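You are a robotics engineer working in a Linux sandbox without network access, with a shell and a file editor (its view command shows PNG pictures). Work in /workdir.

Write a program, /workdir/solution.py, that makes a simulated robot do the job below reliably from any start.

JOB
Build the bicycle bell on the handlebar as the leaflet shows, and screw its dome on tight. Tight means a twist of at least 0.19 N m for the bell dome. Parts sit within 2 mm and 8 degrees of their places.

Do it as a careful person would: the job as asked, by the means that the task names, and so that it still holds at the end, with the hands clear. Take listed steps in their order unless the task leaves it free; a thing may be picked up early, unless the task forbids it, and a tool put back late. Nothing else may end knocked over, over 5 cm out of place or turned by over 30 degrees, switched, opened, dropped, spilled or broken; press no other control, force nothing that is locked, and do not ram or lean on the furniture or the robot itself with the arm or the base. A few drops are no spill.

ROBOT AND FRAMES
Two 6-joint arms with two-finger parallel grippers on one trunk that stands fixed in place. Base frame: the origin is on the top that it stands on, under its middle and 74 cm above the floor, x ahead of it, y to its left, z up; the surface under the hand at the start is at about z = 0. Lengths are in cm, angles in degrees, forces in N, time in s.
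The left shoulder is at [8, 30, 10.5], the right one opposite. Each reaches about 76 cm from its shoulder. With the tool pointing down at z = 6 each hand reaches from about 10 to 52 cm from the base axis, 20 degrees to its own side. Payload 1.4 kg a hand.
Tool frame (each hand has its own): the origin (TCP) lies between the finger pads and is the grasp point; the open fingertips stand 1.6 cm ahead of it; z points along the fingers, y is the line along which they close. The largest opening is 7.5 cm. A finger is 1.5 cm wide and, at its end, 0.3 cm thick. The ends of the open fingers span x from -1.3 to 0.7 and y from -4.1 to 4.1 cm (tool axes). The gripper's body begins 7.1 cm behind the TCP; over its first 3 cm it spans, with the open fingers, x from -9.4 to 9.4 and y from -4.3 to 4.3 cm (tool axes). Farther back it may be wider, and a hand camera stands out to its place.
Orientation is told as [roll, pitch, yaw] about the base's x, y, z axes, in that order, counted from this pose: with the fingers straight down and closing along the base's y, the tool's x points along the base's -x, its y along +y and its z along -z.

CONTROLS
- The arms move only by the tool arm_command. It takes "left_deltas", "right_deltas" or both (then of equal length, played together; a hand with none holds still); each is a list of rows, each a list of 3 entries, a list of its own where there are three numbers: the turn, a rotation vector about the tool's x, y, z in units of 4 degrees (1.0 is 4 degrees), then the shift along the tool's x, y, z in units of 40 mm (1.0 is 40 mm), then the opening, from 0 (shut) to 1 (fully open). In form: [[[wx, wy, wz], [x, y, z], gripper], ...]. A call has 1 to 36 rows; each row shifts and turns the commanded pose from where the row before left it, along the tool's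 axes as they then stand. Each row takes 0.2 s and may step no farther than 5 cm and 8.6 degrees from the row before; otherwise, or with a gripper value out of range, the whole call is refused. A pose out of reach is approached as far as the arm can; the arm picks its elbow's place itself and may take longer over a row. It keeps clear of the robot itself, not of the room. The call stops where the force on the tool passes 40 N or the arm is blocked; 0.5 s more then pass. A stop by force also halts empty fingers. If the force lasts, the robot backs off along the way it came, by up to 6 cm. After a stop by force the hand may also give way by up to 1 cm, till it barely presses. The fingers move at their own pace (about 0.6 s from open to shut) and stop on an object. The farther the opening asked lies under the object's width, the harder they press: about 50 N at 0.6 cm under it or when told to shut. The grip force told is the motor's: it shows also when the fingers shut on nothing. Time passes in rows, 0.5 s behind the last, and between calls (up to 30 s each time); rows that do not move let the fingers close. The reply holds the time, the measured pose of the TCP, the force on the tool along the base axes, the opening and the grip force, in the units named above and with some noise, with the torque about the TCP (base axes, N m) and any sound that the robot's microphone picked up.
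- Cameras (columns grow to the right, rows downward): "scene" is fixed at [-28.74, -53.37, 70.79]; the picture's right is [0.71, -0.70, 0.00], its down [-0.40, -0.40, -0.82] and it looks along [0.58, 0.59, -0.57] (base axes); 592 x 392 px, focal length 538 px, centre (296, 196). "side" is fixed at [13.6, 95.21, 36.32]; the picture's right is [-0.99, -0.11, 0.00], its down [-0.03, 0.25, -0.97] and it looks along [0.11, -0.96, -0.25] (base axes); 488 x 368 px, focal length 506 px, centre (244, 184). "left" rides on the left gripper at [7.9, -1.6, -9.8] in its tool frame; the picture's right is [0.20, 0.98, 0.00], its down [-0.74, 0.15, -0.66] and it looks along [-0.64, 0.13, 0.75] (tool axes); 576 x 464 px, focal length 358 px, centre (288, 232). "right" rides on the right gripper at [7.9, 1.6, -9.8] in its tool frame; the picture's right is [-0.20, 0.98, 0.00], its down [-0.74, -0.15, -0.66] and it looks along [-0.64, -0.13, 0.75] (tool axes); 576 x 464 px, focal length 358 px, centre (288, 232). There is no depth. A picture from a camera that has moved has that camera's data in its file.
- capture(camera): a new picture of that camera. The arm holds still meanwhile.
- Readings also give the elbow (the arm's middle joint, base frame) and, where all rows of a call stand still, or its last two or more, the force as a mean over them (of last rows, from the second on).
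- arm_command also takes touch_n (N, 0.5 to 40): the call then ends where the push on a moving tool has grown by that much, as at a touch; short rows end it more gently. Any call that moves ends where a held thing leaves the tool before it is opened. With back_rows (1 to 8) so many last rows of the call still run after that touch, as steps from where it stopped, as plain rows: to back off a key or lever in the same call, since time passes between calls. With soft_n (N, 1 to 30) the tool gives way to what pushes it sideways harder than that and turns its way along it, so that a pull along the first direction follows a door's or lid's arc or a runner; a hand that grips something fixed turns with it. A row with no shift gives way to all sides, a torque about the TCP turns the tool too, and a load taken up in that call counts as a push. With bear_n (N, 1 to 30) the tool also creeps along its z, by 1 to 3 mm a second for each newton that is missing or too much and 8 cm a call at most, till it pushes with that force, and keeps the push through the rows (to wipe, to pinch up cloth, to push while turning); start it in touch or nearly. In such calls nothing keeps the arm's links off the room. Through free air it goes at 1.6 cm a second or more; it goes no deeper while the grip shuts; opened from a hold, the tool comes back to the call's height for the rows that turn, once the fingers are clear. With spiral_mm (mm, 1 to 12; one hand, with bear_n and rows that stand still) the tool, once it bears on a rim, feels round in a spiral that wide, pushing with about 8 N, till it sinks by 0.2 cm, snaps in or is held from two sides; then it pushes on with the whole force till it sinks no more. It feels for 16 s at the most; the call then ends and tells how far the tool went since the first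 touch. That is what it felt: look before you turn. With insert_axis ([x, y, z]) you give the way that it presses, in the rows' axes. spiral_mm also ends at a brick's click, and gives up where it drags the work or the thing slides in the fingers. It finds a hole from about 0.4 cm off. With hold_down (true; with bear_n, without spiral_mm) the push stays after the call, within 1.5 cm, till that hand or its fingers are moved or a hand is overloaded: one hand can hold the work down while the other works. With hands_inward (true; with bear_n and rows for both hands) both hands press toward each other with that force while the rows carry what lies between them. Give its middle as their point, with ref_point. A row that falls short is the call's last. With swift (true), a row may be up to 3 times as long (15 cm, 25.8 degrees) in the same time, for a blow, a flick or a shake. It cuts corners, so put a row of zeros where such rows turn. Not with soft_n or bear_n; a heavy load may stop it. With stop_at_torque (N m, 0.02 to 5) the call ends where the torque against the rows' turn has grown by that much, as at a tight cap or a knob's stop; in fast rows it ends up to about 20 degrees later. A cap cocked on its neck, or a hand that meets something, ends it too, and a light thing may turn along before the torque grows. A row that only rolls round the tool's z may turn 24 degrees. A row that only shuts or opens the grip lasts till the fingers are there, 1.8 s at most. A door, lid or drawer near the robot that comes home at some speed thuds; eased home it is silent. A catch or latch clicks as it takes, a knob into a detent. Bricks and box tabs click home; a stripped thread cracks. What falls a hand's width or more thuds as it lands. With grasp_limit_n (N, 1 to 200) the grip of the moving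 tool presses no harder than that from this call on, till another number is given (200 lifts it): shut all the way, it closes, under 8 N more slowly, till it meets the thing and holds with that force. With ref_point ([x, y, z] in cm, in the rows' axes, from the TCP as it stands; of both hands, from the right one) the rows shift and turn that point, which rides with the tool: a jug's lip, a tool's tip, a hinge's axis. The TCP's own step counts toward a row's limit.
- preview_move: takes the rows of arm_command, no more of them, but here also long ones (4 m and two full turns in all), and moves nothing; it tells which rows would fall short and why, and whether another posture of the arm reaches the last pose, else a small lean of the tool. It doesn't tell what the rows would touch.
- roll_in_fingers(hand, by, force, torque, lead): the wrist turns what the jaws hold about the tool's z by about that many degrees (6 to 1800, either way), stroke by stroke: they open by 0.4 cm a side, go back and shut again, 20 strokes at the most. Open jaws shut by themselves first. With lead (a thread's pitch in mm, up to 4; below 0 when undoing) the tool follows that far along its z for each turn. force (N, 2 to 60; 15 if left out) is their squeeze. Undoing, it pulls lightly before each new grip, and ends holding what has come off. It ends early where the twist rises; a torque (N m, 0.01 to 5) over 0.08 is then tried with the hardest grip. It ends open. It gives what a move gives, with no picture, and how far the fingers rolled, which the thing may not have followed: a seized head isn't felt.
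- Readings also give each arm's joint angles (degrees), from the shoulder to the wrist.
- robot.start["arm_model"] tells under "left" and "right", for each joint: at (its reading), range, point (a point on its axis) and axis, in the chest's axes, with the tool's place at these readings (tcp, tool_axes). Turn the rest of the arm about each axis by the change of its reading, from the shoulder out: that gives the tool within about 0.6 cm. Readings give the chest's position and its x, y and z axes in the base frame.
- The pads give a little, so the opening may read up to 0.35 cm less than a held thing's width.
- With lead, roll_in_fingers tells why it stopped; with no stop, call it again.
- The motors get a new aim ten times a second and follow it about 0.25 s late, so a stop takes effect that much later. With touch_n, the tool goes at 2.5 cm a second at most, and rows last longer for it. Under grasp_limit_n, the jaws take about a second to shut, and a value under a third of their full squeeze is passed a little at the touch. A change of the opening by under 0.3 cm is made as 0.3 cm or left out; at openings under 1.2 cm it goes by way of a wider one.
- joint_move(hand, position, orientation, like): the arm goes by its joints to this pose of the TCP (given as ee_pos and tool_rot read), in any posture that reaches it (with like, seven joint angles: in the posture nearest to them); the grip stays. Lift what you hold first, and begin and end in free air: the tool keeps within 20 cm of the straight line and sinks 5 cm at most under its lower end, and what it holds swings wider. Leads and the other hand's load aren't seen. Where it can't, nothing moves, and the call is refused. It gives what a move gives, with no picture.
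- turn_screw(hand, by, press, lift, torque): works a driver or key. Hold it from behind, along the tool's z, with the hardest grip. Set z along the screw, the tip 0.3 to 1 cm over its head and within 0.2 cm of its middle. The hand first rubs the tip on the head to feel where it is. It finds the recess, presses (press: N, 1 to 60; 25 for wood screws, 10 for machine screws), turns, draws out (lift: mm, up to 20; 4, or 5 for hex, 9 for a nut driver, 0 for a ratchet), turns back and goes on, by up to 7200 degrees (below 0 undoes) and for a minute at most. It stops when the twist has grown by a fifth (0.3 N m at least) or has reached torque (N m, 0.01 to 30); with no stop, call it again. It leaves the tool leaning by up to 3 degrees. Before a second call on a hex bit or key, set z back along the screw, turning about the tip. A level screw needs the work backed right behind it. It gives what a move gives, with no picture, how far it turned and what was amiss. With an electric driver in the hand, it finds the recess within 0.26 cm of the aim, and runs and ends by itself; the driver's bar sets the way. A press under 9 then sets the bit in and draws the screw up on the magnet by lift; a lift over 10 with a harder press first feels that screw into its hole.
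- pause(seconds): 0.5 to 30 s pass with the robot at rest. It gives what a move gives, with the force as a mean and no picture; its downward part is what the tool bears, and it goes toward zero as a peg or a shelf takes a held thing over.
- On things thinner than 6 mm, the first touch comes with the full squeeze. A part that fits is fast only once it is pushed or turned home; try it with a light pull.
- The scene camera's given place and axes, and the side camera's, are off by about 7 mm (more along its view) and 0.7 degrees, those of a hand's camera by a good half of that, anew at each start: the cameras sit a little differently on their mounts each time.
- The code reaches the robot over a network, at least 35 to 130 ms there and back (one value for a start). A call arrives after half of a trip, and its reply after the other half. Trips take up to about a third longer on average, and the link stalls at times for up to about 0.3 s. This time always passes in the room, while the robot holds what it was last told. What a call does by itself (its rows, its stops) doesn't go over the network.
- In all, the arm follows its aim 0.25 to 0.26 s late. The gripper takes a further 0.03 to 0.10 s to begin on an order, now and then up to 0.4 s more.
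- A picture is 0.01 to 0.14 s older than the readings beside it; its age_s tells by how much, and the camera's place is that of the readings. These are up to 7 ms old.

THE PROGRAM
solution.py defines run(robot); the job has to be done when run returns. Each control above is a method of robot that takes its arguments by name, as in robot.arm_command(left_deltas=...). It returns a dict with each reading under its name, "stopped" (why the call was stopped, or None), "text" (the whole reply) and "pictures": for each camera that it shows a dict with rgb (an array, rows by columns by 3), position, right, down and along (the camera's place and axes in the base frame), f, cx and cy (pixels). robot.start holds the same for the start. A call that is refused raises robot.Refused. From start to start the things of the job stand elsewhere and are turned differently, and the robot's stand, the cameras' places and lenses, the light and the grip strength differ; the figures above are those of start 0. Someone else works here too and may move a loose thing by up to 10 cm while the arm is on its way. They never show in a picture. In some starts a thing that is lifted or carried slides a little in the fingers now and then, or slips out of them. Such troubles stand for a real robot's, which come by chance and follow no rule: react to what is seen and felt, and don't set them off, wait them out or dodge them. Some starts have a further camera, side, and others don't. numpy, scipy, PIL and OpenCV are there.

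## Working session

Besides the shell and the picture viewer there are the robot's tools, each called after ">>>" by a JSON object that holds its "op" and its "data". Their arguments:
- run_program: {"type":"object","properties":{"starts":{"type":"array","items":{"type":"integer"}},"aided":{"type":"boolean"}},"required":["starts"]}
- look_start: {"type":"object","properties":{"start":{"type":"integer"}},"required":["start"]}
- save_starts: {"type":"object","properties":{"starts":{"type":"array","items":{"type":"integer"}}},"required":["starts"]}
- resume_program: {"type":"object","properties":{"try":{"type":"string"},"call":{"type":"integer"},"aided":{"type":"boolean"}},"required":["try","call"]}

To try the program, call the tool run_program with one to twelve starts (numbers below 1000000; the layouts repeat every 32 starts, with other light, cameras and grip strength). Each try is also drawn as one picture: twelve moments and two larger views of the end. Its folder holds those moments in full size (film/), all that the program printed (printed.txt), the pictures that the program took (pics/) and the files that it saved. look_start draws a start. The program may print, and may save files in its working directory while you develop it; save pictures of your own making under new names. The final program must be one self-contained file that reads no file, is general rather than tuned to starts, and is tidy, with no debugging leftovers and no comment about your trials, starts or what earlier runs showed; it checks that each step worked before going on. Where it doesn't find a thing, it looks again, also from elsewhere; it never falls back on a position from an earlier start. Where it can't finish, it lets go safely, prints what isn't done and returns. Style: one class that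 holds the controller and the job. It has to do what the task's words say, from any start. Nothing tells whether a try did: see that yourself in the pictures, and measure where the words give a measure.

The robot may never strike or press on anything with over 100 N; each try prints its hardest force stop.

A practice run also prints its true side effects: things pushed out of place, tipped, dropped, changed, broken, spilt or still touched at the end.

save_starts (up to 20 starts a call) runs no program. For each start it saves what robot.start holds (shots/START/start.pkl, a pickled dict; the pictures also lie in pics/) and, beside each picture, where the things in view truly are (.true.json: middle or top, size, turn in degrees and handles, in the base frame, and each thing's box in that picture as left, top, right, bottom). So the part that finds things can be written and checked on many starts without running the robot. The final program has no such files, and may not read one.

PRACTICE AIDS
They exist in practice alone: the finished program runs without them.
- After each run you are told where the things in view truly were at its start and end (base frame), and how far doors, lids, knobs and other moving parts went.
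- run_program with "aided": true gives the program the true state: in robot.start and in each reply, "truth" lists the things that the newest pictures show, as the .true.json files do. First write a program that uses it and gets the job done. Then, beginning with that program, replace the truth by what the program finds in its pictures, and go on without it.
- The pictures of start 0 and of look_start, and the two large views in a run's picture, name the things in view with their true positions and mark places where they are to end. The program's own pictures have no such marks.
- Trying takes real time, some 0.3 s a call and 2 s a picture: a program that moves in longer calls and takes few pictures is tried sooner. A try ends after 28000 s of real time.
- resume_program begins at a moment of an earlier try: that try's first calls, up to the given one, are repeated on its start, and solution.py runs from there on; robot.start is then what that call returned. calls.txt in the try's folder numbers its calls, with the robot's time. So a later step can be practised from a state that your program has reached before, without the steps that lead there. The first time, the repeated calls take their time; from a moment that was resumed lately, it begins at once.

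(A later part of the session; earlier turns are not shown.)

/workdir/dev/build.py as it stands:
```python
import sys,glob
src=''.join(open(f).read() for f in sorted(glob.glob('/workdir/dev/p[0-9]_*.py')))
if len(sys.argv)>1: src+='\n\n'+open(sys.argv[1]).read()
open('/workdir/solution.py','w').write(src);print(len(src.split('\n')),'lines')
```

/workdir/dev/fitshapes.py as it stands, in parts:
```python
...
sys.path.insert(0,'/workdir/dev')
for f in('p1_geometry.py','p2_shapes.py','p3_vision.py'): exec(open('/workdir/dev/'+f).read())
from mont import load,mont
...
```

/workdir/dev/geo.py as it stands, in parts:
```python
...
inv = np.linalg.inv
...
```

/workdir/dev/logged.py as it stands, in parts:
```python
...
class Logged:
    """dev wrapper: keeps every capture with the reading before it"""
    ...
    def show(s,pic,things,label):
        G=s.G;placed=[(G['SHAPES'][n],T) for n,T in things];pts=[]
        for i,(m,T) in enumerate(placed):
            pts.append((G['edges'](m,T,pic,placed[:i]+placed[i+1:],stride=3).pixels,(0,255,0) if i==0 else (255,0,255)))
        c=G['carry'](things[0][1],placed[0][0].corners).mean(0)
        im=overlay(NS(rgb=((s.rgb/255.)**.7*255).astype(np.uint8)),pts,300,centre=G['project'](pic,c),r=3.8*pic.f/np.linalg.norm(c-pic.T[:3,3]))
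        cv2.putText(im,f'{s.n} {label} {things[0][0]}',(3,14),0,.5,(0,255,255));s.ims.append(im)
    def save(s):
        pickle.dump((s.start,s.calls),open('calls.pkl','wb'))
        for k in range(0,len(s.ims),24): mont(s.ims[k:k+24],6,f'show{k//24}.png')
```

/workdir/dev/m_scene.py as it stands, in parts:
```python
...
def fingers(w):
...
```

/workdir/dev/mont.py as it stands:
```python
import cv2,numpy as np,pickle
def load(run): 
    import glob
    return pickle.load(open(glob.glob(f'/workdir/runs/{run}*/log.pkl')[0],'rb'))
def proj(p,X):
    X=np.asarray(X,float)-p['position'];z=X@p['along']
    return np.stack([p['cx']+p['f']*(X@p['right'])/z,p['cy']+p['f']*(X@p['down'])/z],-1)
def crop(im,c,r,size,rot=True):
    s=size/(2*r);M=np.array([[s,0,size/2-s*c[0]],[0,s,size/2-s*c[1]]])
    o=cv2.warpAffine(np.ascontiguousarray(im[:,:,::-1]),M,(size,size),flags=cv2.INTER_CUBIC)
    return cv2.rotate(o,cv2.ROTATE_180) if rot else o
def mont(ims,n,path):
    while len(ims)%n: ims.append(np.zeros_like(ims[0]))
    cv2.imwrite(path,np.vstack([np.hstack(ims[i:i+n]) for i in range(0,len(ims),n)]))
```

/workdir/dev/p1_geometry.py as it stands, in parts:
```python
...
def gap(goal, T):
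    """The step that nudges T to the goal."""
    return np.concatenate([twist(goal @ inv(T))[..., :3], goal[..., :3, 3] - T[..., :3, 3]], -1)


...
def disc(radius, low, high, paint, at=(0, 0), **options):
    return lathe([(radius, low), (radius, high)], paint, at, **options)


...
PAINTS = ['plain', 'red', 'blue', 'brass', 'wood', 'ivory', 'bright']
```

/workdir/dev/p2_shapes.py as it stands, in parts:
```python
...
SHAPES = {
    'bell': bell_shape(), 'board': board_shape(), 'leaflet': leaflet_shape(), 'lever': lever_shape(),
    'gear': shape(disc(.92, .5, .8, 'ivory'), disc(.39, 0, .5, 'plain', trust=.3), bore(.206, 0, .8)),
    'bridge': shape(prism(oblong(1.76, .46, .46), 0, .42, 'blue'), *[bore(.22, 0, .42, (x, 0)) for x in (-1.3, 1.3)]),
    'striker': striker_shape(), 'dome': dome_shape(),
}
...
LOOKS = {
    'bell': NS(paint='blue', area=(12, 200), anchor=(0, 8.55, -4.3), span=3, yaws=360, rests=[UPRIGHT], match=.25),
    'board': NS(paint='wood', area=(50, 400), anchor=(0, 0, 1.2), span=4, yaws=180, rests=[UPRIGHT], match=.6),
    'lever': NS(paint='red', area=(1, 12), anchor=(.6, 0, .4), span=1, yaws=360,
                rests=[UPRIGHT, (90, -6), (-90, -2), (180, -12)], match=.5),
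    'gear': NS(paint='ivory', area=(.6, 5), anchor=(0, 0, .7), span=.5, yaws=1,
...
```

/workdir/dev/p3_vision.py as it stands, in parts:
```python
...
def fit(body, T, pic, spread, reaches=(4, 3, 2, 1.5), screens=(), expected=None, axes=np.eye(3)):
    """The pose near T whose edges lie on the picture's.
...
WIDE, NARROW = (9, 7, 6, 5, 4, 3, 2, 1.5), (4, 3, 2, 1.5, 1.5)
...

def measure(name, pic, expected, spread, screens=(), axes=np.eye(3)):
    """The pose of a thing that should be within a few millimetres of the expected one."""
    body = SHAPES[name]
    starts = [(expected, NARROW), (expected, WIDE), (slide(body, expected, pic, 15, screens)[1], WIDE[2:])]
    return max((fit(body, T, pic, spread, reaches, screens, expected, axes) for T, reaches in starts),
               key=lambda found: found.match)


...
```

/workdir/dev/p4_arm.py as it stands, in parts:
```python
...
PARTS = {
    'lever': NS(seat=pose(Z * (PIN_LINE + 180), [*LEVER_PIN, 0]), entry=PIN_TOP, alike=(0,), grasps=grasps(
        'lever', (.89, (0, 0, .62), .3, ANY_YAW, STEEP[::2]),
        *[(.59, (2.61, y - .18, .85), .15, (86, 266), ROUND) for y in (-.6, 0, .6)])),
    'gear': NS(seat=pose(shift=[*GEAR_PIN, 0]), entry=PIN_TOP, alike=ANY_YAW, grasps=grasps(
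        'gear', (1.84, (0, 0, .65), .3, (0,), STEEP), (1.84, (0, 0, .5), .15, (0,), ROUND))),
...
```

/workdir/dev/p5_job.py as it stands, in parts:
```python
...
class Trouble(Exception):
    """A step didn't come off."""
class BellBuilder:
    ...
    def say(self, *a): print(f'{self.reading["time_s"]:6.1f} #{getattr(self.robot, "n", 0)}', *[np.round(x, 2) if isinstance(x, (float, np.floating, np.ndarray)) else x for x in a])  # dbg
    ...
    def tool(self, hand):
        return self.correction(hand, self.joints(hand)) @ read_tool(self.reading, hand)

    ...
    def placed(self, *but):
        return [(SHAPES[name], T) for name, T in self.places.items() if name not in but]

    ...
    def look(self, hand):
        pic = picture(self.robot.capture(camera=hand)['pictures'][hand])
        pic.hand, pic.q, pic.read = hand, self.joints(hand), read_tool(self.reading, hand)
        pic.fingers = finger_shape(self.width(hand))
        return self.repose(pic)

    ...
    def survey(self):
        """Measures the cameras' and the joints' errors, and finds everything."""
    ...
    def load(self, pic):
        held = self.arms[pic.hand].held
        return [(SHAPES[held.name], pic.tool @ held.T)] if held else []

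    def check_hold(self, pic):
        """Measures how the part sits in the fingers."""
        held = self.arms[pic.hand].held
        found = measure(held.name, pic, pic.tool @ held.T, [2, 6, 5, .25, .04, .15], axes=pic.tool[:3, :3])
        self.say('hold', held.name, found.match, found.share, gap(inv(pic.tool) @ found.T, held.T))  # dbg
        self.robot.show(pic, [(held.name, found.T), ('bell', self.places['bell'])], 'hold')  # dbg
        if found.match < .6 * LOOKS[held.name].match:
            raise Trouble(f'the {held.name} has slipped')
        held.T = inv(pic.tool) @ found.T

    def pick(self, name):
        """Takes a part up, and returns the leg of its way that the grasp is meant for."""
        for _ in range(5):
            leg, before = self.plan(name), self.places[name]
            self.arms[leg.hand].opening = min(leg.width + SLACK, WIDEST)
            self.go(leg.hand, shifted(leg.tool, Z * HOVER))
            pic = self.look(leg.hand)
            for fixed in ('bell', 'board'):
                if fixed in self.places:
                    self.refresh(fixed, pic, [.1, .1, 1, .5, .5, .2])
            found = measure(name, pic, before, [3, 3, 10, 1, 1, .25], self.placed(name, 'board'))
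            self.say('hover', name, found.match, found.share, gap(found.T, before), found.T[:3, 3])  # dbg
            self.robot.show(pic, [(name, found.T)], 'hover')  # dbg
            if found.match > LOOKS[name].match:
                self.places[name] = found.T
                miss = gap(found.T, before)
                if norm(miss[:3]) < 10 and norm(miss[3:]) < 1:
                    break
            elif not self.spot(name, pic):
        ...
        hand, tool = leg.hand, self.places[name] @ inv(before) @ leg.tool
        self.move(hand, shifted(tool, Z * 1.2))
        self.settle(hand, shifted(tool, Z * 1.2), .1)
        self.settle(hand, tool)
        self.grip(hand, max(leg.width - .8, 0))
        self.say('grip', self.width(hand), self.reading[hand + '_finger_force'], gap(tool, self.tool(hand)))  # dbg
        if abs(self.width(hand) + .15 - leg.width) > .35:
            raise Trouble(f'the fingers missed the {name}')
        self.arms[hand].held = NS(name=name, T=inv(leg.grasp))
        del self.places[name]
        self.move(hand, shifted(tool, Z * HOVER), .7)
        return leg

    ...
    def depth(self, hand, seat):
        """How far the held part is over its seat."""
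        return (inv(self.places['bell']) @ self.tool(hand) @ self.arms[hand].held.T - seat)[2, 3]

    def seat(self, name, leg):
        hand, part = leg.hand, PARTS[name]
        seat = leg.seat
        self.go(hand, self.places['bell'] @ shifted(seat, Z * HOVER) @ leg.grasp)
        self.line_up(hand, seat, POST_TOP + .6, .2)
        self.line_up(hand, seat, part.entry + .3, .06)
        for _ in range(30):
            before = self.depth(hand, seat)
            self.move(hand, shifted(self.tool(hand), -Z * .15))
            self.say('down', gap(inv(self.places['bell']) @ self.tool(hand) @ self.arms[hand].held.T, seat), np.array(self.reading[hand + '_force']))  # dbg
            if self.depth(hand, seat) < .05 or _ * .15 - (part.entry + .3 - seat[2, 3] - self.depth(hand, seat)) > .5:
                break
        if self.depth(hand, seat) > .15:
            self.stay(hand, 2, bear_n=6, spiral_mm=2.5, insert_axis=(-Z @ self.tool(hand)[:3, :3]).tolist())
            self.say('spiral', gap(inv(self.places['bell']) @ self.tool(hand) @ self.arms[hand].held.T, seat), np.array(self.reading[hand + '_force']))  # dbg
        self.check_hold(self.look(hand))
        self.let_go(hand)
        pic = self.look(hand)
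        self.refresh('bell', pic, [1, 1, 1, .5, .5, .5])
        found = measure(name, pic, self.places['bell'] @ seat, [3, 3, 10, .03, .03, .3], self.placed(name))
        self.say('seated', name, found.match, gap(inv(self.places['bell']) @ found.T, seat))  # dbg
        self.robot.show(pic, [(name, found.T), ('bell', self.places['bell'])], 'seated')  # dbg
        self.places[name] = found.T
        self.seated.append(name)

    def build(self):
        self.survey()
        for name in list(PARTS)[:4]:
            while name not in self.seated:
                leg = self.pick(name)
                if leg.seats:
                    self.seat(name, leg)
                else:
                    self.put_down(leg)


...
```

>>> {"op": "run_program", "data": {"starts": [59]}}

```text
start 59: the program crashed; ended at 147 s after 107 calls; force stops 0; side effects: bell lever is still touched; bell gear is still touched; picture: runs/016_start59/film.png
truly, at the start (base frame, cm): thumb lever middle [17.1, -10.4, 0.7], turned 62.0 degrees; gear middle [18.9, 16.0, 2.0], turned -74.0 degrees; bridge middle [15.4, 7.2, 2.2], turned -74.0 degrees; striker middle [24.8, -12.8, 0.7], turned 109.0 degrees; bell dome middle [40.1, -24.8, 1.3], turned 9.0 degrees; bell leaflet middle [56.6, 11.6, 13.3], turned -84.0 degrees; bell parts board middle [17.1, 11.4, 1.1], turned -74.0 degrees
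truly, at the end (base frame, cm): thumb lever middle [28.1, -11.7, 7.9], turned -89.0 degrees; gear middle [30.5, -9.7, 7.6], turned 179.0 degrees; bridge middle [15.4, 7.2, 2.2], turned -74.0 degrees; striker middle [24.8, -12.8, 0.7], turned 109.0 degrees; bell dome middle [40.1, -24.8, 1.3], turned 9.0 degrees; bell parts board middle [17.1, 11.4, 1.1], turned -74.0 degrees; bell leaflet middle [56.6, 11.6, 13.3], turned -84.0 degrees
 0.3   0.01  0.15  0.01 -0.01]
 128.1 #84 hold gear 0.42 0.7 [-0.12  2.13  0.    0.01 -0.    0.01]
 128.1 #84 line up 3.3 [ 2.29 -0.57 -0.21  0.12  0.06  0.04]
 129.4 #85 settle 0 [ 0.04  0.29  0.12  0.06  0.04 -0.02]
 129.4 #86 refresh bell 0.63 0.84 [ 0.34 -0.17 -0.07  0.02  0.07 -0.03]
 129.4 #86 hold gear 0.46 0.7 [-0.04 -0.37 -0.05  0.01  0.   -0.01]
 129.4 #86 line up 3.3 [ 0.01  0.18 -0.    0.06  0.09 -0.06]
 132.9 #89 settle 2 [-0.16 -0.08 -0.    0.04 -0.    0.02]
 132.9 #90 refresh bell 0.59 0.73 [-0.22  0.56  0.06 -0.03 -0.08  0.02]
 132.9 #90 hold gear 0.4 0.7 [ 0.21 -0.37 -0.02 -0.03  0.01  0.02]
 132.9 #90 line up 1.53 [-0.7   0.76  0.03  0.03 -0.11  0.06]
 136.8 #94 settle 3 [ 0.19 -0.21 -0.08  0.03  0.01  0.  ]
 136.8 #95 refresh bell 0.6 0.72 [-0.02 -0.11 -0.1  -0.03 -0.02 -0.  ]
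 136.8 #95 hold gear 0.37 0.7 [ 0.27  0.62  0.16 -0.   -0.    0.01]
 136.8 #95 line up 1.53 [ 0.85 -0.21 -0.03  0.01 -0.    0.01]
 138.0 #96 down [-1.02  0.35  0.03 -0.08 -0.09  1.29] [-0.4  0.5 -0.2]
 138.8 #97 down [-0.95  0.23 -0.06 -0.02 -0.05  1.17] [-0.2  0.7 -0.2]
 139.7 #98 down [-0.95  0.23 -0.07 -0.03 -0.05  1.04] [-0.2  0.5  0.8]
 140.5 #99 down [-0.95  0.23 -0.07 -0.02 -0.06  0.91] [0.1 1.  0.7]
 141.4 #100 down [-0.85  0.21 -0.06 -0.03 -0.07  0.74] [ 0.6  0.5 -0.4]
 142.2 #101 down [-0.85  0.21 -0.06 -0.01 -0.03  0.61] [-0.2  0.8  1. ]
 143.0 #102 down [-0.87  0.11 -0.07  0.01 -0.01  0.5 ] [-0.5 -0.1 -0.1]
 143.9 #103 down [-0.85  0.2  -0.07 -0.02 -0.04  0.35] [-0.3 -0.6  0.5]
 144.7 #104 down [-0.87  0.11 -0.07 -0.01 -0.06  0.19] [ 0.3 -0.1  0.2]
 145.6 #105 down [-0.78  0.08 -0.07  0.01 -0.05  0.12] [-0.3 -0.3  0.4]
 146.4 #106 down [-0.78  0.08 -0.07 -0.   -0.07  0.03] [ 0.6 -0.5  2.5]
 146.4 #107 hold gear 0.28 0.71 [-0.4  -1.02 -0.04  0.05 -0.01 -0.07]
Traceback (most recent call last):
  File "solution.py", line 1072, in run
    BellBuilder(robot).build()  # dedent
    ~~~~~~~~~~~~~~~~~~~~~~~~^^
  File "solution.py", line 1064, in build
    self.seat(name, leg)
    ~~~~~~~~~^^^^^^^^^^^
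  File "solution.py", line 1048, in seat
    self.check_hold(self.look(hand))
    ~~~~~~~~~~~~~~~^^^^^^^^^^^^^^^^^
  File "solution.py", line 955, in check_hold
    raise Trouble(f'the {held.name} has slipped')
<run_path>.Trouble: the gear has slipped
```

```bash
cd /workdir/runs/016_start59; head -52 printed.txt | cut -c1-190
```

```text
  54.6 #28 spotted bridge 0.92 1.0 [  0.04   1.05 104.78  15.32   7.1    2.05]
  54.6 #28 spotted striker 0.7 1.0 [ -0.47   1.58 106.49  24.25 -13.46   0.12]
  54.6 #28 spotted gear 0.69 1.0 [ 2.57  0.03  1.02 19.02 16.15  1.67]
  54.6 #28 spotted lever 0.81 0.56 [  0.79   0.65  10.95  15.62 -10.68  -0.07]
  54.6 #28 spotted dome 0.63 0.77 [  0.96  -0.72   5.52  39.33 -25.39  -0.38]
  54.6 #28 plan lever right stop 1 total 0.63 efforts 0.22 0.41 pick [  1.18  -0.85 160.95  15.65 -10.55   1.95] put [ -0.     0.    11.36  28.   -11.82   9.22]
  65.2 #30 refresh bell 0.0 0.0 [ 0.  0. -0.  0.  0.  0.]
  65.2 #30 refresh board 0.69 0.46 [ 0.05  0.08  0.28 -0.04 -0.03  0.49]
  65.2 #30 hover lever 0.71 0.97 [ 1.02  0.59  2.09 -0.06  0.03 -0.04] [ 15.62 -10.51  -0.01]
  68.5 #33 settle 1 [-0.03 -0.43 -0.4  -0.02  0.03  0.04]
  72.2 #37 settle 3 [-0.31  0.1  -0.19  0.02 -0.12 -0.06]
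  73.2 #38 grip 0.73 55.6 [-0.19  0.17  0.01 -0.04  0.03 -0.14]
  81.2 #41 settle 0 [ 0.07  0.11  0.   -0.    0.03 -0.15]
  81.2 #42 refresh bell 0.66 0.71 [-0.35 -0.3  -0.34  0.04 -0.01 -0.08]
  81.2 #42 hold lever 0.7 0.76 [-0.12  0.42  1.5   0.01 -0.03  0.2 ]
  81.2 #42 line up 3.3 [-0.3  -0.63  1.16  0.01  0.08 -0.04]
  85.7 #46 settle 3 [ 0.13  0.07 -0.04 -0.02 -0.01  0.05]
  85.7 #47 refresh bell 0.62 0.74 [ 0.29  0.08  0.24 -0.11  0.19 -0.01]
  85.7 #47 hold lever 0.69 0.76 [ 0.39  0.66  0.67  0.03 -0.02  0.  ]
  85.7 #47 line up 1.53 [ 0.95 -0.37  0.87 -0.11  0.19  0.04]
  88.0 #49 settle 1 [ 0.04 -0.14 -0.14 -0.03 -0.01  0.02]
  88.0 #50 refresh bell 0.62 0.72 [0.08 0.03 0.01 0.02 0.06 0.01]
  88.0 #50 hold lever 0.69 0.76 [ 0.24 -0.07  0.05 -0.   -0.    0.  ]
  88.0 #50 line up 1.53 [ 0.34  0.03 -0.08 -0.01  0.05  0.04]
  89.3 #51 down [-0.31 -0.12  0.08  0.03 -0.05  1.34] [-0.2  0.6  0.4]
  90.1 #52 down [-0.34 -0.03  0.08  0.   -0.07  1.18] [0.2 0.8 0.1]
  91.0 #53 down [-0.34 -0.03  0.08 -0.01 -0.04  1.08] [1.1 0.7 0.4]
  91.8 #54 down [-0.29 -0.22  0.08  0.04 -0.05  0.95] [-0.2  0.3  0.2]
  92.6 #55 down [-0.14 -0.39  0.08  0.05 -0.04  0.92] [ 0.8 -0.4  0.3]
  93.4 #56 down [-0.02 -0.46  0.08  0.09 -0.03  0.85] [ 0.7 -0.1  0.9]
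  94.3 #57 down [-0.09 -0.58  0.09  0.11 -0.05  0.53] [1.  0.3 0. ]
  95.1 #58 down [-0.09 -0.58  0.18  0.1  -0.03  0.51] [0.8 0.1 0. ]
  96.0 #59 down [-0.09 -0.58  0.08  0.11 -0.06  0.3 ] [ 0.6 -0.2  0.3]
  96.8 #60 down [ 0.04 -0.65  0.19  0.12 -0.03  0.1 ] [ 0.6 -0.5  0. ]
  97.6 #61 down [ 0.03 -0.65  0.09  0.11 -0.1  -0.06] [ 0.2 -0.2  0.6]
  97.6 #62 hold lever 0.68 0.76 [-0.16  0.82  0.59  0.04  0.   -0.07]
 101.3 #66 refresh bell 0.57 0.84 [-0.25  0.1  -0.08 -0.04 -0.07  0.06]
 101.3 #66 seated lever 0.74 [ 1.33 -4.63 -0.42  0.02  0.01  0.09]
 101.3 #66 plan gear right stop 1 total 0.73 efforts 0.33 0.41 pick [  -0.05    4.01 -178.93   18.94   15.97    3.77] put [-0.25  0.07 73.38 29.82 -9.88  9.22]
 110.5 #68 refresh bell 0.0 0.0 [-0.  0. -0.  0.  0.  0.]
 110.5 #68 refresh board 0.68 0.83 [ 0.11  0.12 -0.06 -0.36  0.   -0.23]
 110.5 #68 hover gear 0.58 1.0 [-0.2   1.94  1.44 -0.5  -0.14  0.23] [18.5  15.92  2.05]
 112.9 #70 settle 0 [ 0.01  0.17  0.13 -0.   -0.09 -0.02]
 116.6 #74 settle 3 [-0.09  0.07  0.03  0.01 -0.08 -0.12]
 117.8 #75 grip 1.7 37.8 [-0.09  0.07  0.03  0.01 -0.07 -0.13]
 124.6 #78 settle 0 [-0.3  -0.    0.14  0.01  0.08  0.01]
 124.6 #79 refresh bell 0.62 0.86 [ 0.7  -0.17  0.18  0.13 -0.15 -0.03]
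 124.6 #79 hold gear 0.33 0.7 [ 0.69 -7.83  0.52 -0.11  0.03 -0.02]
 124.6 #79 line up 3.3 [-6.97  2.55  0.84  0.12 -0.23 -0.02]
 126.0 #80 settle 0 [-0.25  0.59  0.18  0.02 -0.   -0.13]
 126.0 #81 refresh bell 0.61 0.8 [-0.53  0.23  0.25 -0.2   0.01  0.01]
 126.0 #81 hold gear 0.33 0.7 [-0.18  5.61  0.26  0.02 -0.   -0.01]
```

View /workdir/runs/016_start59/show0.png

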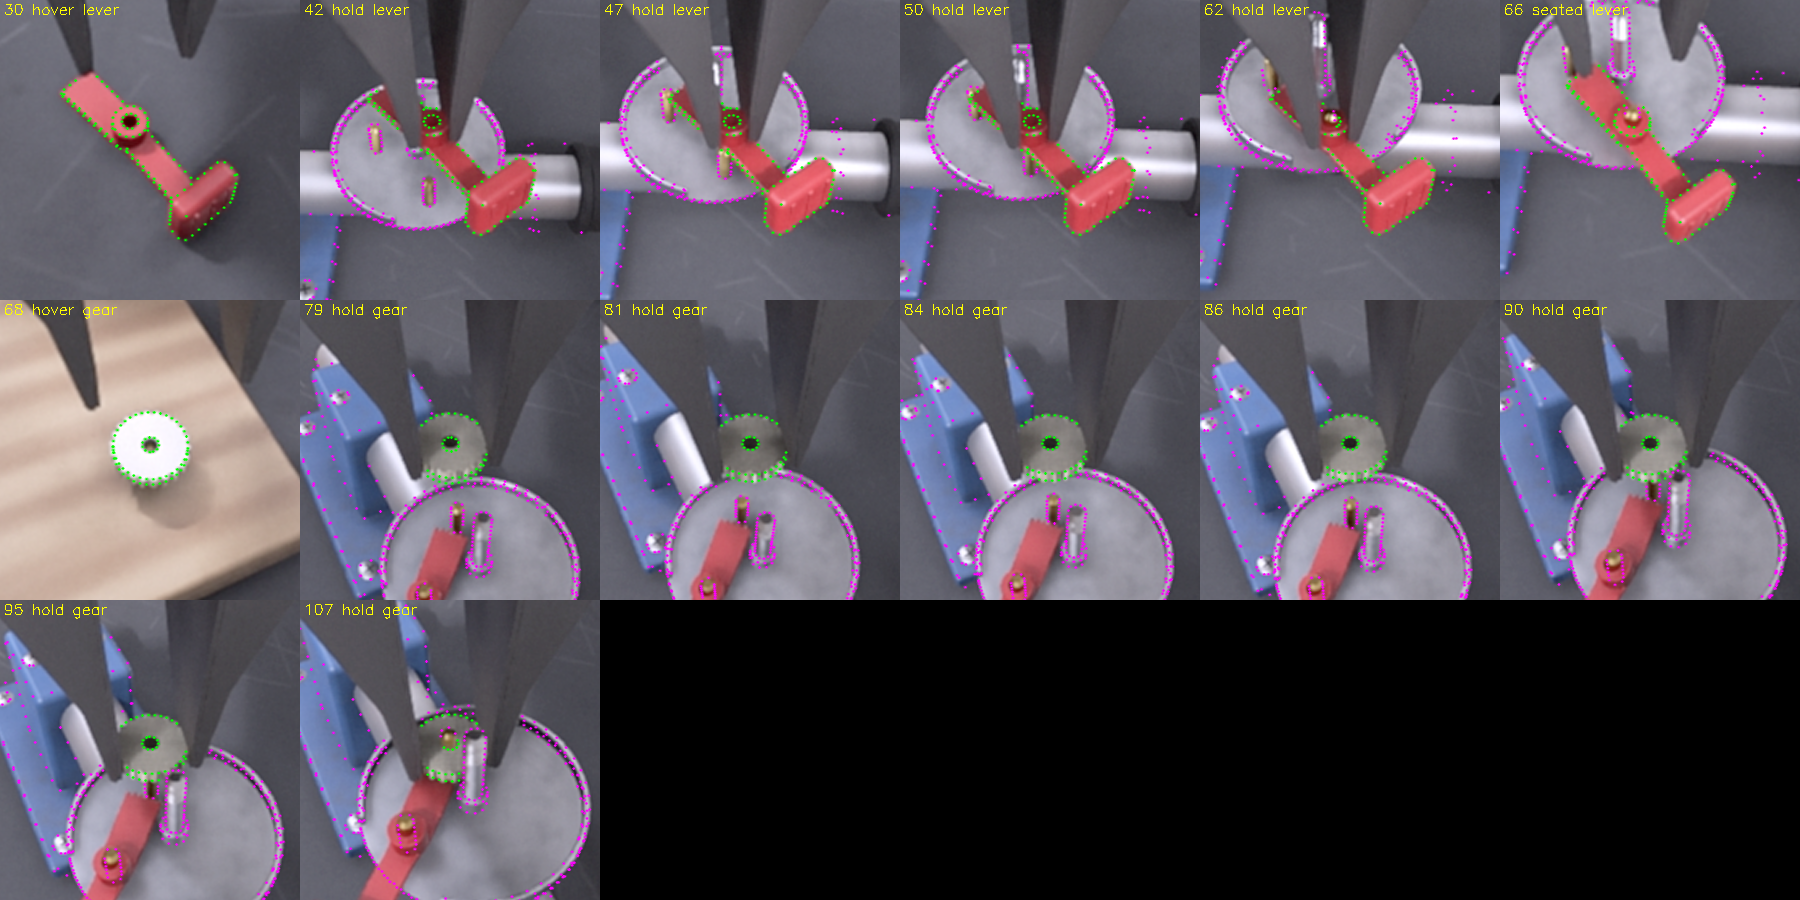

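```bash
cd /workdir/dev; python - <<'E'
s=open('p2_shapes.py').read()
s=s.replace("disc(.92, .5, .8, 'ivory')","disc(.93, .5, .8, 'ivory')")
open('p2_shapes.py','w').write(s)
s=open('p5_job.py').read()
old=s[s.index("    def check_hold"):s.index("    def pick")]
new='''    def check_hold(self, pic):
        """Measures how the part sits in the fingers."""
        held, shaded = self.arms[pic.hand].held, NS(**vars(pic))
        body, screens = NS(**vars(SHAPES[held.name])), self.placed('leaflet', 'board')
        body.paint = body.paint * (body.paint != PAINTS.index('ivory'))
        kept = fit(body, pic.tool @ held.T, pic, [.5, 1, 1, .1, .03, .1], NARROW, screens, axes=pic.tool[:3, :3])
        found = measure(body, pic, pic.tool @ held.T, [2, 8, 5, .3, .04, .2], screens, pic.tool[:3, :3])
        self.say('hold', held.name, kept.match, gap(inv(pic.tool) @ kept.T, held.T), found.match, gap(inv(pic.tool) @ found.T, held.T))  # dbg
        found = found if found.match > 1.1 * kept.match else kept
        self.robot.show(pic, [(held.name, found.T), ('bell', self.places['bell'])], 'hold')  # dbg
        if found.match < .4 * LOOKS[held.name].match:
            raise Trouble(f'the {held.name} has slipped')
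        held.T = inv(pic.tool) @ found.T

'''.replace("held, shaded = self.arms[pic.hand].held, NS(**vars(pic))","held = self.arms[pic.hand].held")
s=s.replace(old,new)
s=s.replace("measure(name, pic,","measure(SHAPES[name], pic,")
s=s.replace("self.arms[hand].held = NS(name=name, T=inv(leg.grasp))","self.arms[hand].held = NS(name=name, T=inv(self.tool(hand)) @ self.places[name])\n        self.arms[hand].held.T[1, 3] = inv(leg.grasp)[1, 3]")
s=s.replace('''        self.survey()
        for name in list(PARTS)[:4]:
            while name not in self.seated:
''','''        if not self.places:  # dbg
            self.survey()  # dedent
        for name in PARTS:
            while name not in self.seated:
                self.robot.snapshot(self)  # dbg
''')
s=s.replace('''        if self.depth(hand, seat) > .15:
''','''        if name == 'dome': self.check_hold(self.look(hand)); self.robot.snapshot(self); self.seated.append(name); return  # dbg
        if self.depth(hand, seat) > .15:
''')
open('p5_job.py','w').write(s)
s=open('p3_vision.py').read()
s=s.replace('''def measure(name, pic,''','''def measure(body, pic,''').replace('''    body = SHAPES[name]
    starts = [(expected''','''    starts = [(expected''')
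open('p3_vision.py','w').write(s)
s=open('logged.py').read()
s=s.replace("    def save(s):","""    def snapshot(s,b): pickle.dump({k:v for k,v in vars(b).items() if k!='robot'},open(f'state{s.n}.pkl','wb'))
    def save(s):""")
s+='''
def resumed(robot,G,path):
    r=Logged(robot,G);r.n=int(path.split('state')[-1][:-4]);b=object.__new__(G['BellBuilder']);vars(b).update(pickle.load(open(path,'rb')));b.robot=r
    return b
'''
open('logged.py','w').write(s)
E
python build.py
```

```text
1081 lines
```

>>> {"op": "run_program", "data": {"starts": [59]}}

```text
start 59: the program crashed; ended at 342 s after 241 calls; force stops 0; side effects: bell striker is still touched; picture: runs/017_start59/film.png
truly, at the start (base frame, cm): thumb lever middle [17.1, -10.4, 0.7], turned 62.0 degrees; gear middle [18.9, 16.0, 2.0], turned -74.0 degrees; bridge middle [15.4, 7.2, 2.2], turned -74.0 degrees; striker middle [24.8, -12.8, 0.7], turned 109.0 degrees; bell dome middle [40.1, -24.8, 1.3], turned 9.0 degrees; bell leaflet middle [56.6, 11.6, 13.3], turned -84.0 degrees; bell parts board middle [17.1, 11.4, 1.1], turned -74.0 degrees
truly, at the end (base frame, cm): thumb lever middle [28.1, -11.8, 7.9], turned -90.0 degrees; gear middle [30.2, -10.1, 0.4], turned -151.0 degrees; bridge middle [26.2, -8.5, 0.2], turned 88.0 degrees; striker middle [19.3, -3.2, 0.7], turned 120.0 degrees; bell dome middle [40.1, -24.8, 1.3], turned 9.0 degrees; bell parts board middle [17.1, 11.4, 1.1], turned -74.0 degrees; bell leaflet middle [56.6, 11.6, 13.3], turned -84.0 degrees
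3 efforts 0.47 0.21 pick [   3.59   -1.32 -163.06   24.94  -13.49    2.61] put [   5.24    1.4  -149.92   18.87   -4.08    2.59]
 296.9 #209 refresh bell 0.46 0.46 [-0.29 -0.03  0.01  0.4  -0.06  0.37]
 296.9 #209 refresh board 0.0 0.0 [0. 0. 0. 0. 0. 0.]
 296.9 #209 hover striker 0.6 0.54 [-0.52  0.73  1.23 -0.49  0.25  0.59] [ 24.54 -13.28   0.6 ]
 300.5 #212 settle 1 [ 0.24  0.09 -0.27  0.06  0.01  0.05]
 304.6 #216 settle 3 [-0.05 -0.    0.33  0.01  0.05  0.11]
 305.6 #217 grip 4.13 55.3 [-0.05 -0.    0.13  0.03  0.03  0.1 ]
 307.4 #218 tight route [-1.07 -1.07 -1.65 -1.88 -1.9  -1.89]
 309.5 #220 hold striker 0.65 [ 0.17 -1.47  0.32 -0.1  -0.02 -0.09] 0.67 [ 1.07 -1.89  0.96 -0.16 -0.04 -0.03]
 312.1 #222 settle 0 [ 0.07  0.28 -0.01 -0.02  0.03 -0.09]
 312.9 #223 down [-0.07 -0.28  0.11  0.03 -0.01  0.61] [ 0.  -0.6  2.7]
 313.8 #224 down [-0.07 -0.28  0.11  0.04 -0.01  0.6 ] [ 0.6 -0.1  2.2]
 314.6 #225 down [-0.07 -0.28  0.11  0.04 -0.01  0.6 ] [-0.9 -1.1  2.9]
 315.4 #226 down [-0.07 -0.28  0.11  0.04 -0.01  0.6 ] [-1.2 -1.4  4.7]
 316.3 #227 down [-0.03 -0.36  0.11 -0.   -0.04  0.58] [ 0.1 -0.1  3.8]
 317.1 #228 down [-0.2  -0.46  0.09  0.03 -0.02  0.59] [-0.7 -0.9  7.4]
 317.9 #229 down [-0.2  -0.46  0.09  0.   -0.03  0.57] [-0.9 -0.8  5.4]
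 318.8 #230 down [-0.2  -0.46  0.19  0.06 -0.01  0.57] [0.2 0.7 6.1]
 322.7 #233 plan striker right stop 1 total 0.56 efforts 0.2 0.36 pick [  4.62  -1.01 119.9   19.06  -4.03   3.04] put [  3.24  -2.95  88.6   30.34 -11.58  10.53]
 336.1 #236 refresh bell 0.51 0.09 [ 0.08 -0.05 -0.23 -0.71  0.22 -0.43]
 336.1 #236 refresh board 0.64 0.5 [ 0.    0.04 -0.29  0.07  0.12  0.04]
 336.1 #236 hover striker 0.69 0.98 [ 0.84 -1.38 -0.67 -0.37  0.37  0.07] [18.63 -3.66  0.65]
 338.6 #238 settle 0 [ 0.11 -0.01  0.    0.07  0.02  0.08]
 340.4 #240 settle 1 [ 0.02 -0.06  0.11  0.02 -0.01 -0.06]
 341.4 #241 grip 0.38 0.1 [ 0.11 -0.01  0.    0.02 -0.03  0.05]
Traceback (most recent call last):
  File "solution.py", line 1079, in run
    BellBuilder(robot).build()  # dedent
    ~~~~~~~~~~~~~~~~~~~~~~~~^^
  File "solution.py", line 1069, in build
    leg = self.pick(name)
  File "solution.py", line 990, in pick
    raise Trouble(f'the fingers missed the {name}')
<run_path>.Trouble: the fingers missed the striker
```

```bash
cd /workdir/runs/017_start59; grep -v "refresh\|settle" printed.txt | sed -n '22,88p' | cut -c1-170
```

```text
  92.3 #57 down [-0.28  0.36  0.09  0.1   0.07  0.89] [ 0.  -0.4  1.7]
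  93.1 #58 down [-0.45  0.21  0.1   0.12  0.01  0.59] [0.  0.3 0.2]
  93.9 #59 down [-0.44  0.21  0.2   0.1   0.05  0.37] [1.9 0.2 1. ]
  94.8 #60 down [-0.45  0.21  0.2   0.08  0.06  0.16] [1.6 0.8 0. ]
  95.6 #61 down [-0.45  0.21  0.1   0.13  0.02  0.04] [1.3 0.  0.4]
  95.6 #62 hold lever 0.72 [ 0.01  0.6   0.7   0.03 -0.   -0.04] 0.72 [-0.46  1.44  1.06  0.05 -0.   -0.06]
  99.1 #66 seated lever 0.75 [ 1.39 -4.85 -1.61  0.01  0.02  0.11]
  99.1 #66 plan gear right stop 1 total 1.95 efforts 1.55 0.4 pick [  -0.11    2.26 -178.74   19.03   16.3     3.16] put [-0.08  0.03 73.4  29.88 -9.94  9.21]
 108.3 #68 hover gear 0.54 0.99 [ 0.74  2.52 -0.42 -0.88 -0.3   0.35] [18.21 16.04  1.56]
 115.6 #75 grip 1.7 38.2 [ 0.21 -0.24  0.07  0.02  0.06  0.08]
 127.7 #82 hold gear 0.53 [-0.11 -0.34  0.01 -0.01 -0.02 -0.11] 0.6 [-1.03 -1.12  0.23  0.04 -0.02 -0.2 ]
 127.7 #82 line up 3.3 [ 1.45  0.59 88.16  0.09 -0.17 -0.39]
 131.6 #87 hold gear 0.65 [-0.03  0.1   0.01  0.   -0.   -0.01] 0.65 [-0.25  0.59 -0.03  0.02  0.   -0.03]
 131.6 #87 line up 3.3 [ 1.52  0.95 87.21  0.32 -0.45 -0.38]
 135.5 #92 hold gear 0.6 [-0.01  0.15 -0.    0.    0.    0.01] 0.6 [-0.06  0.76  0.01  0.02  0.   -0.01]
 135.5 #92 line up 3.3 [ 1.32  1.83 86.27  0.57 -0.64 -0.38]
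 139.3 #97 hold gear 0.61 [-0.02  0.06  0.02  0.    0.   -0.  ] 0.6 [-0.12  0.43  0.15  0.02  0.   -0.02]
 139.3 #97 line up 3.3 [ 0.79  2.57 85.31  0.88 -0.85 -0.38]
 143.1 #102 hold gear 0.6 [-0.04  0.15  0.01  0.01 -0.   -0.  ] 0.61 [-0.28  0.84  0.16  0.04  0.   -0.04]
 143.1 #102 line up 3.3 [ 0.65  3.31 84.4   1.15 -1.13 -0.41]
 147.1 #107 hold gear 0.62 [-0.03  0.08  0.01  0.   -0.   -0.01] 0.62 [-0.23  0.39  0.15  0.03  0.01 -0.04]
 147.1 #107 line up 1.53 [ 0.5   3.51 83.65  1.35 -1.42 -2.21]
 151.0 #112 hold gear 0.61 [-0.03  0.05  0.01  0.01  0.   -0.  ] 0.61 [-0.24  0.42  0.18  0.04  0.01 -0.04]
 151.0 #112 line up 1.53 [ 0.47  4.02 82.86  1.72 -1.54 -2.1 ]
 154.8 #117 hold gear 0.6 [-0.03 -0.    0.01  0.01 -0.   -0.01] 0.59 [-0.19  0.35  0.12  0.04  0.   -0.05]
 154.8 #117 line up 1.53 [ 0.57  4.45 81.88  1.98 -1.78 -2.  ]
 158.6 #122 hold gear 0.61 [-0.02  0.02  0.01  0.01  0.   -0.01] 0.62 [-0.17  0.51  0.19  0.04  0.01 -0.04]
 158.6 #122 line up 1.53 [ 0.58  5.   81.14  2.3  -1.97 -1.97]
 162.3 #127 hold gear 0.6 [-0.02  0.01  0.01  0.    0.   -0.01] 0.6 [-0.13  0.26  0.15  0.03  0.01 -0.04]
 162.3 #127 line up 1.53 [ 0.58  5.35 80.23  2.46 -2.11 -2.02]
 163.6 #128 down [ -0.58  -5.35 -80.23  -2.48   2.1    3.46] [1.1 0.1 0.2]
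 176.2 #129 spiral [ -0.04  -5.54 -80.02  -2.47   2.56  -4.28] [0.3 0.5 0.2]
 176.2 #130 hold gear 0.58 [0.04 0.03 0.   0.   0.01 0.02] 0.55 [-0.38 -0.01 -0.29  0.02 -0.    0.  ]
 180.0 #134 seated gear 0.11 [ 2.67  3.53 -0.42  0.03 -0.02 -0.59]
 180.0 #134 plan bridge right stop 1 total 0.7 efforts 0.38 0.32 pick [-0.54  3.85 14.66 15.47  7.1   3.49] put [ -4.16   2.17 131.52  28.78 -10.78   9.79]
 190.5 #137 hover bridge 0.91 1.0 [ 0.59 -3.11 -0.33 -0.49  0.2   0.35] [14.83  7.26  2.16]
 197.4 #143 grip 3.38 54.9 [ 0.04 -0.04 -0.02  0.02  0.01  0.08]
 208.1 #150 hold bridge 0.66 [-0.08  0.4   0.28 -0.13 -0.02  0.07] 0.82 [-0.07 10.71  0.27 -0.08 -0.01  0.04]
 208.1 #150 line up 3.3 [-12.09   6.92 143.68   0.33  -0.15  -0.88]
 211.9 #155 hold bridge 0.8 [ 0.01  0.06  0.02  0.   -0.   -0.  ] 0.81 [-0.72  0.47 -0.57  0.03 -0.03 -0.04]
 211.9 #155 line up 3.3 [-12.4    7.58 142.61   0.63  -0.39  -0.79]
 215.8 #160 hold bridge 0.81 [-0.    0.02 -0.03 -0.01 -0.    0.01] 0.82 [-0.65  0.04 -0.54 -0.   -0.02 -0.  ]
 215.8 #160 line up 3.3 [-12.9    7.72 141.59   0.94  -0.59  -0.83]
 219.6 #165 hold bridge 0.81 [-0.01 -0.01 -0.01  0.   -0.   -0.  ] 0.82 [-0.57  0.12 -0.48  0.01 -0.01 -0.02]
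 219.6 #165 line up 3.3 [-13.09   8.07 140.51   1.18  -0.9   -0.93]
 223.5 #170 hold bridge 0.81 [-0.02 -0.02 -0.02 -0.   -0.    0.  ] 0.82 [-0.32 -0.18 -0.28 -0.01 -0.    0.01]
 223.5 #170 line up 3.3 [-13.35   8.26 139.59   1.46  -1.21  -0.95]
 227.5 #175 hold bridge 0.8 [ 0.01  0.01  0.02 -0.    0.    0.  ] 0.81 [-0.22 -0.14 -0.18 -0.01  0.    0.01]
 227.5 #175 line up 1.53 [-13.5    8.67 138.67   1.75  -1.43  -2.66]
 231.4 #180 hold bridge 0.82 [-0.   -0.01 -0.01 -0.   -0.    0.  ] 0.82 [-0.47 -0.01 -0.37  0.   -0.01 -0.  ]
 231.4 #180 line up 1.53 [-13.5    9.29 137.68   2.04  -1.53  -2.52]
 235.2 #185 hold bridge 0.81 [-0.01 -0.04 -0.03 -0.   -0.    0.  ] 0.82 [-0.61  0.1  -0.5   0.01 -0.01 -0.02]
 235.2 #185 line up 1.53 [-13.84   9.73 136.6    2.34  -1.68  -2.52]
 239.1 #190 hold bridge 0.8 [ 0.    0.05 -0.   -0.   -0.    0.  ] 0.81 [-0.56  0.63 -0.48  0.06 -0.02 -0.07]
 239.1 #190 line up 1.53 [-14.12  10.17 135.66   2.67  -1.92  -2.47]
 242.9 #195 hold bridge 0.82 [-0.02 -0.02  0.05  0.   -0.   -0.  ] 0.82 [-0.57  0.17 -0.46  0.02 -0.02 -0.03]
 242.9 #195 line up 1.53 [-14.36  10.55 134.53   2.99  -2.1   -2.41]
 244.3 #196 down [  14.36  -10.55 -134.53   -2.95    2.09    3.04] [ 0.  -0.2  0.4]
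 256.9 #197 spiral [  14.79  -10.59 -134.4    -2.92    2.39   -4.66] [ 0.9 -0.1 -0.1]
 256.9 #198 hold bridge 0.72 [ 0.03  0.09 -0.04  0.01 -0.   -0.01] 0.74 [-0.14  1.18 -0.31  0.08 -0.02 -0.1 ]
 260.8 #202 seated bridge 0.02 [ 0.27  3.58 -1.42  0.03  0.01 -0.65]
 260.8 #202 plan striker left stop 18 total 2.22 efforts 0.45 0.21 pick [   5.05   -0.45 -163.46   24.18  -13.48    2.6 ] put [   5.24    1.4  -149.92   18.87   -4.08    
 277.8 #205 hover striker 0.42 0.62 [ 1.32  1.71 -0.7   0.06  0.12  0.29] [ 24.37 -13.36   0.3 ]
 286.4 #207 spotted striker 0.77 1.0 [ -2.25  -0.03 -73.14  24.58 -13.45   0.56]
 286.4 #207 plan striker left stop 18 total 2.23 efforts 0.47 0.21 pick [   3.59   -1.32 -163.06   24.94  -13.49    2.61] put [   5.24    1.4  -149.92   18.87   -4.08    
 296.9 #209 hover striker 0.6 0.54 [-0.52  0.73  1.23 -0.49  0.25  0.59] [ 24.54 -13.28   0.6 ]
 305.6 #217 grip 4.13 55.3 [-0.05 -0.    0.13  0.03  0.03  0.1 ]
```

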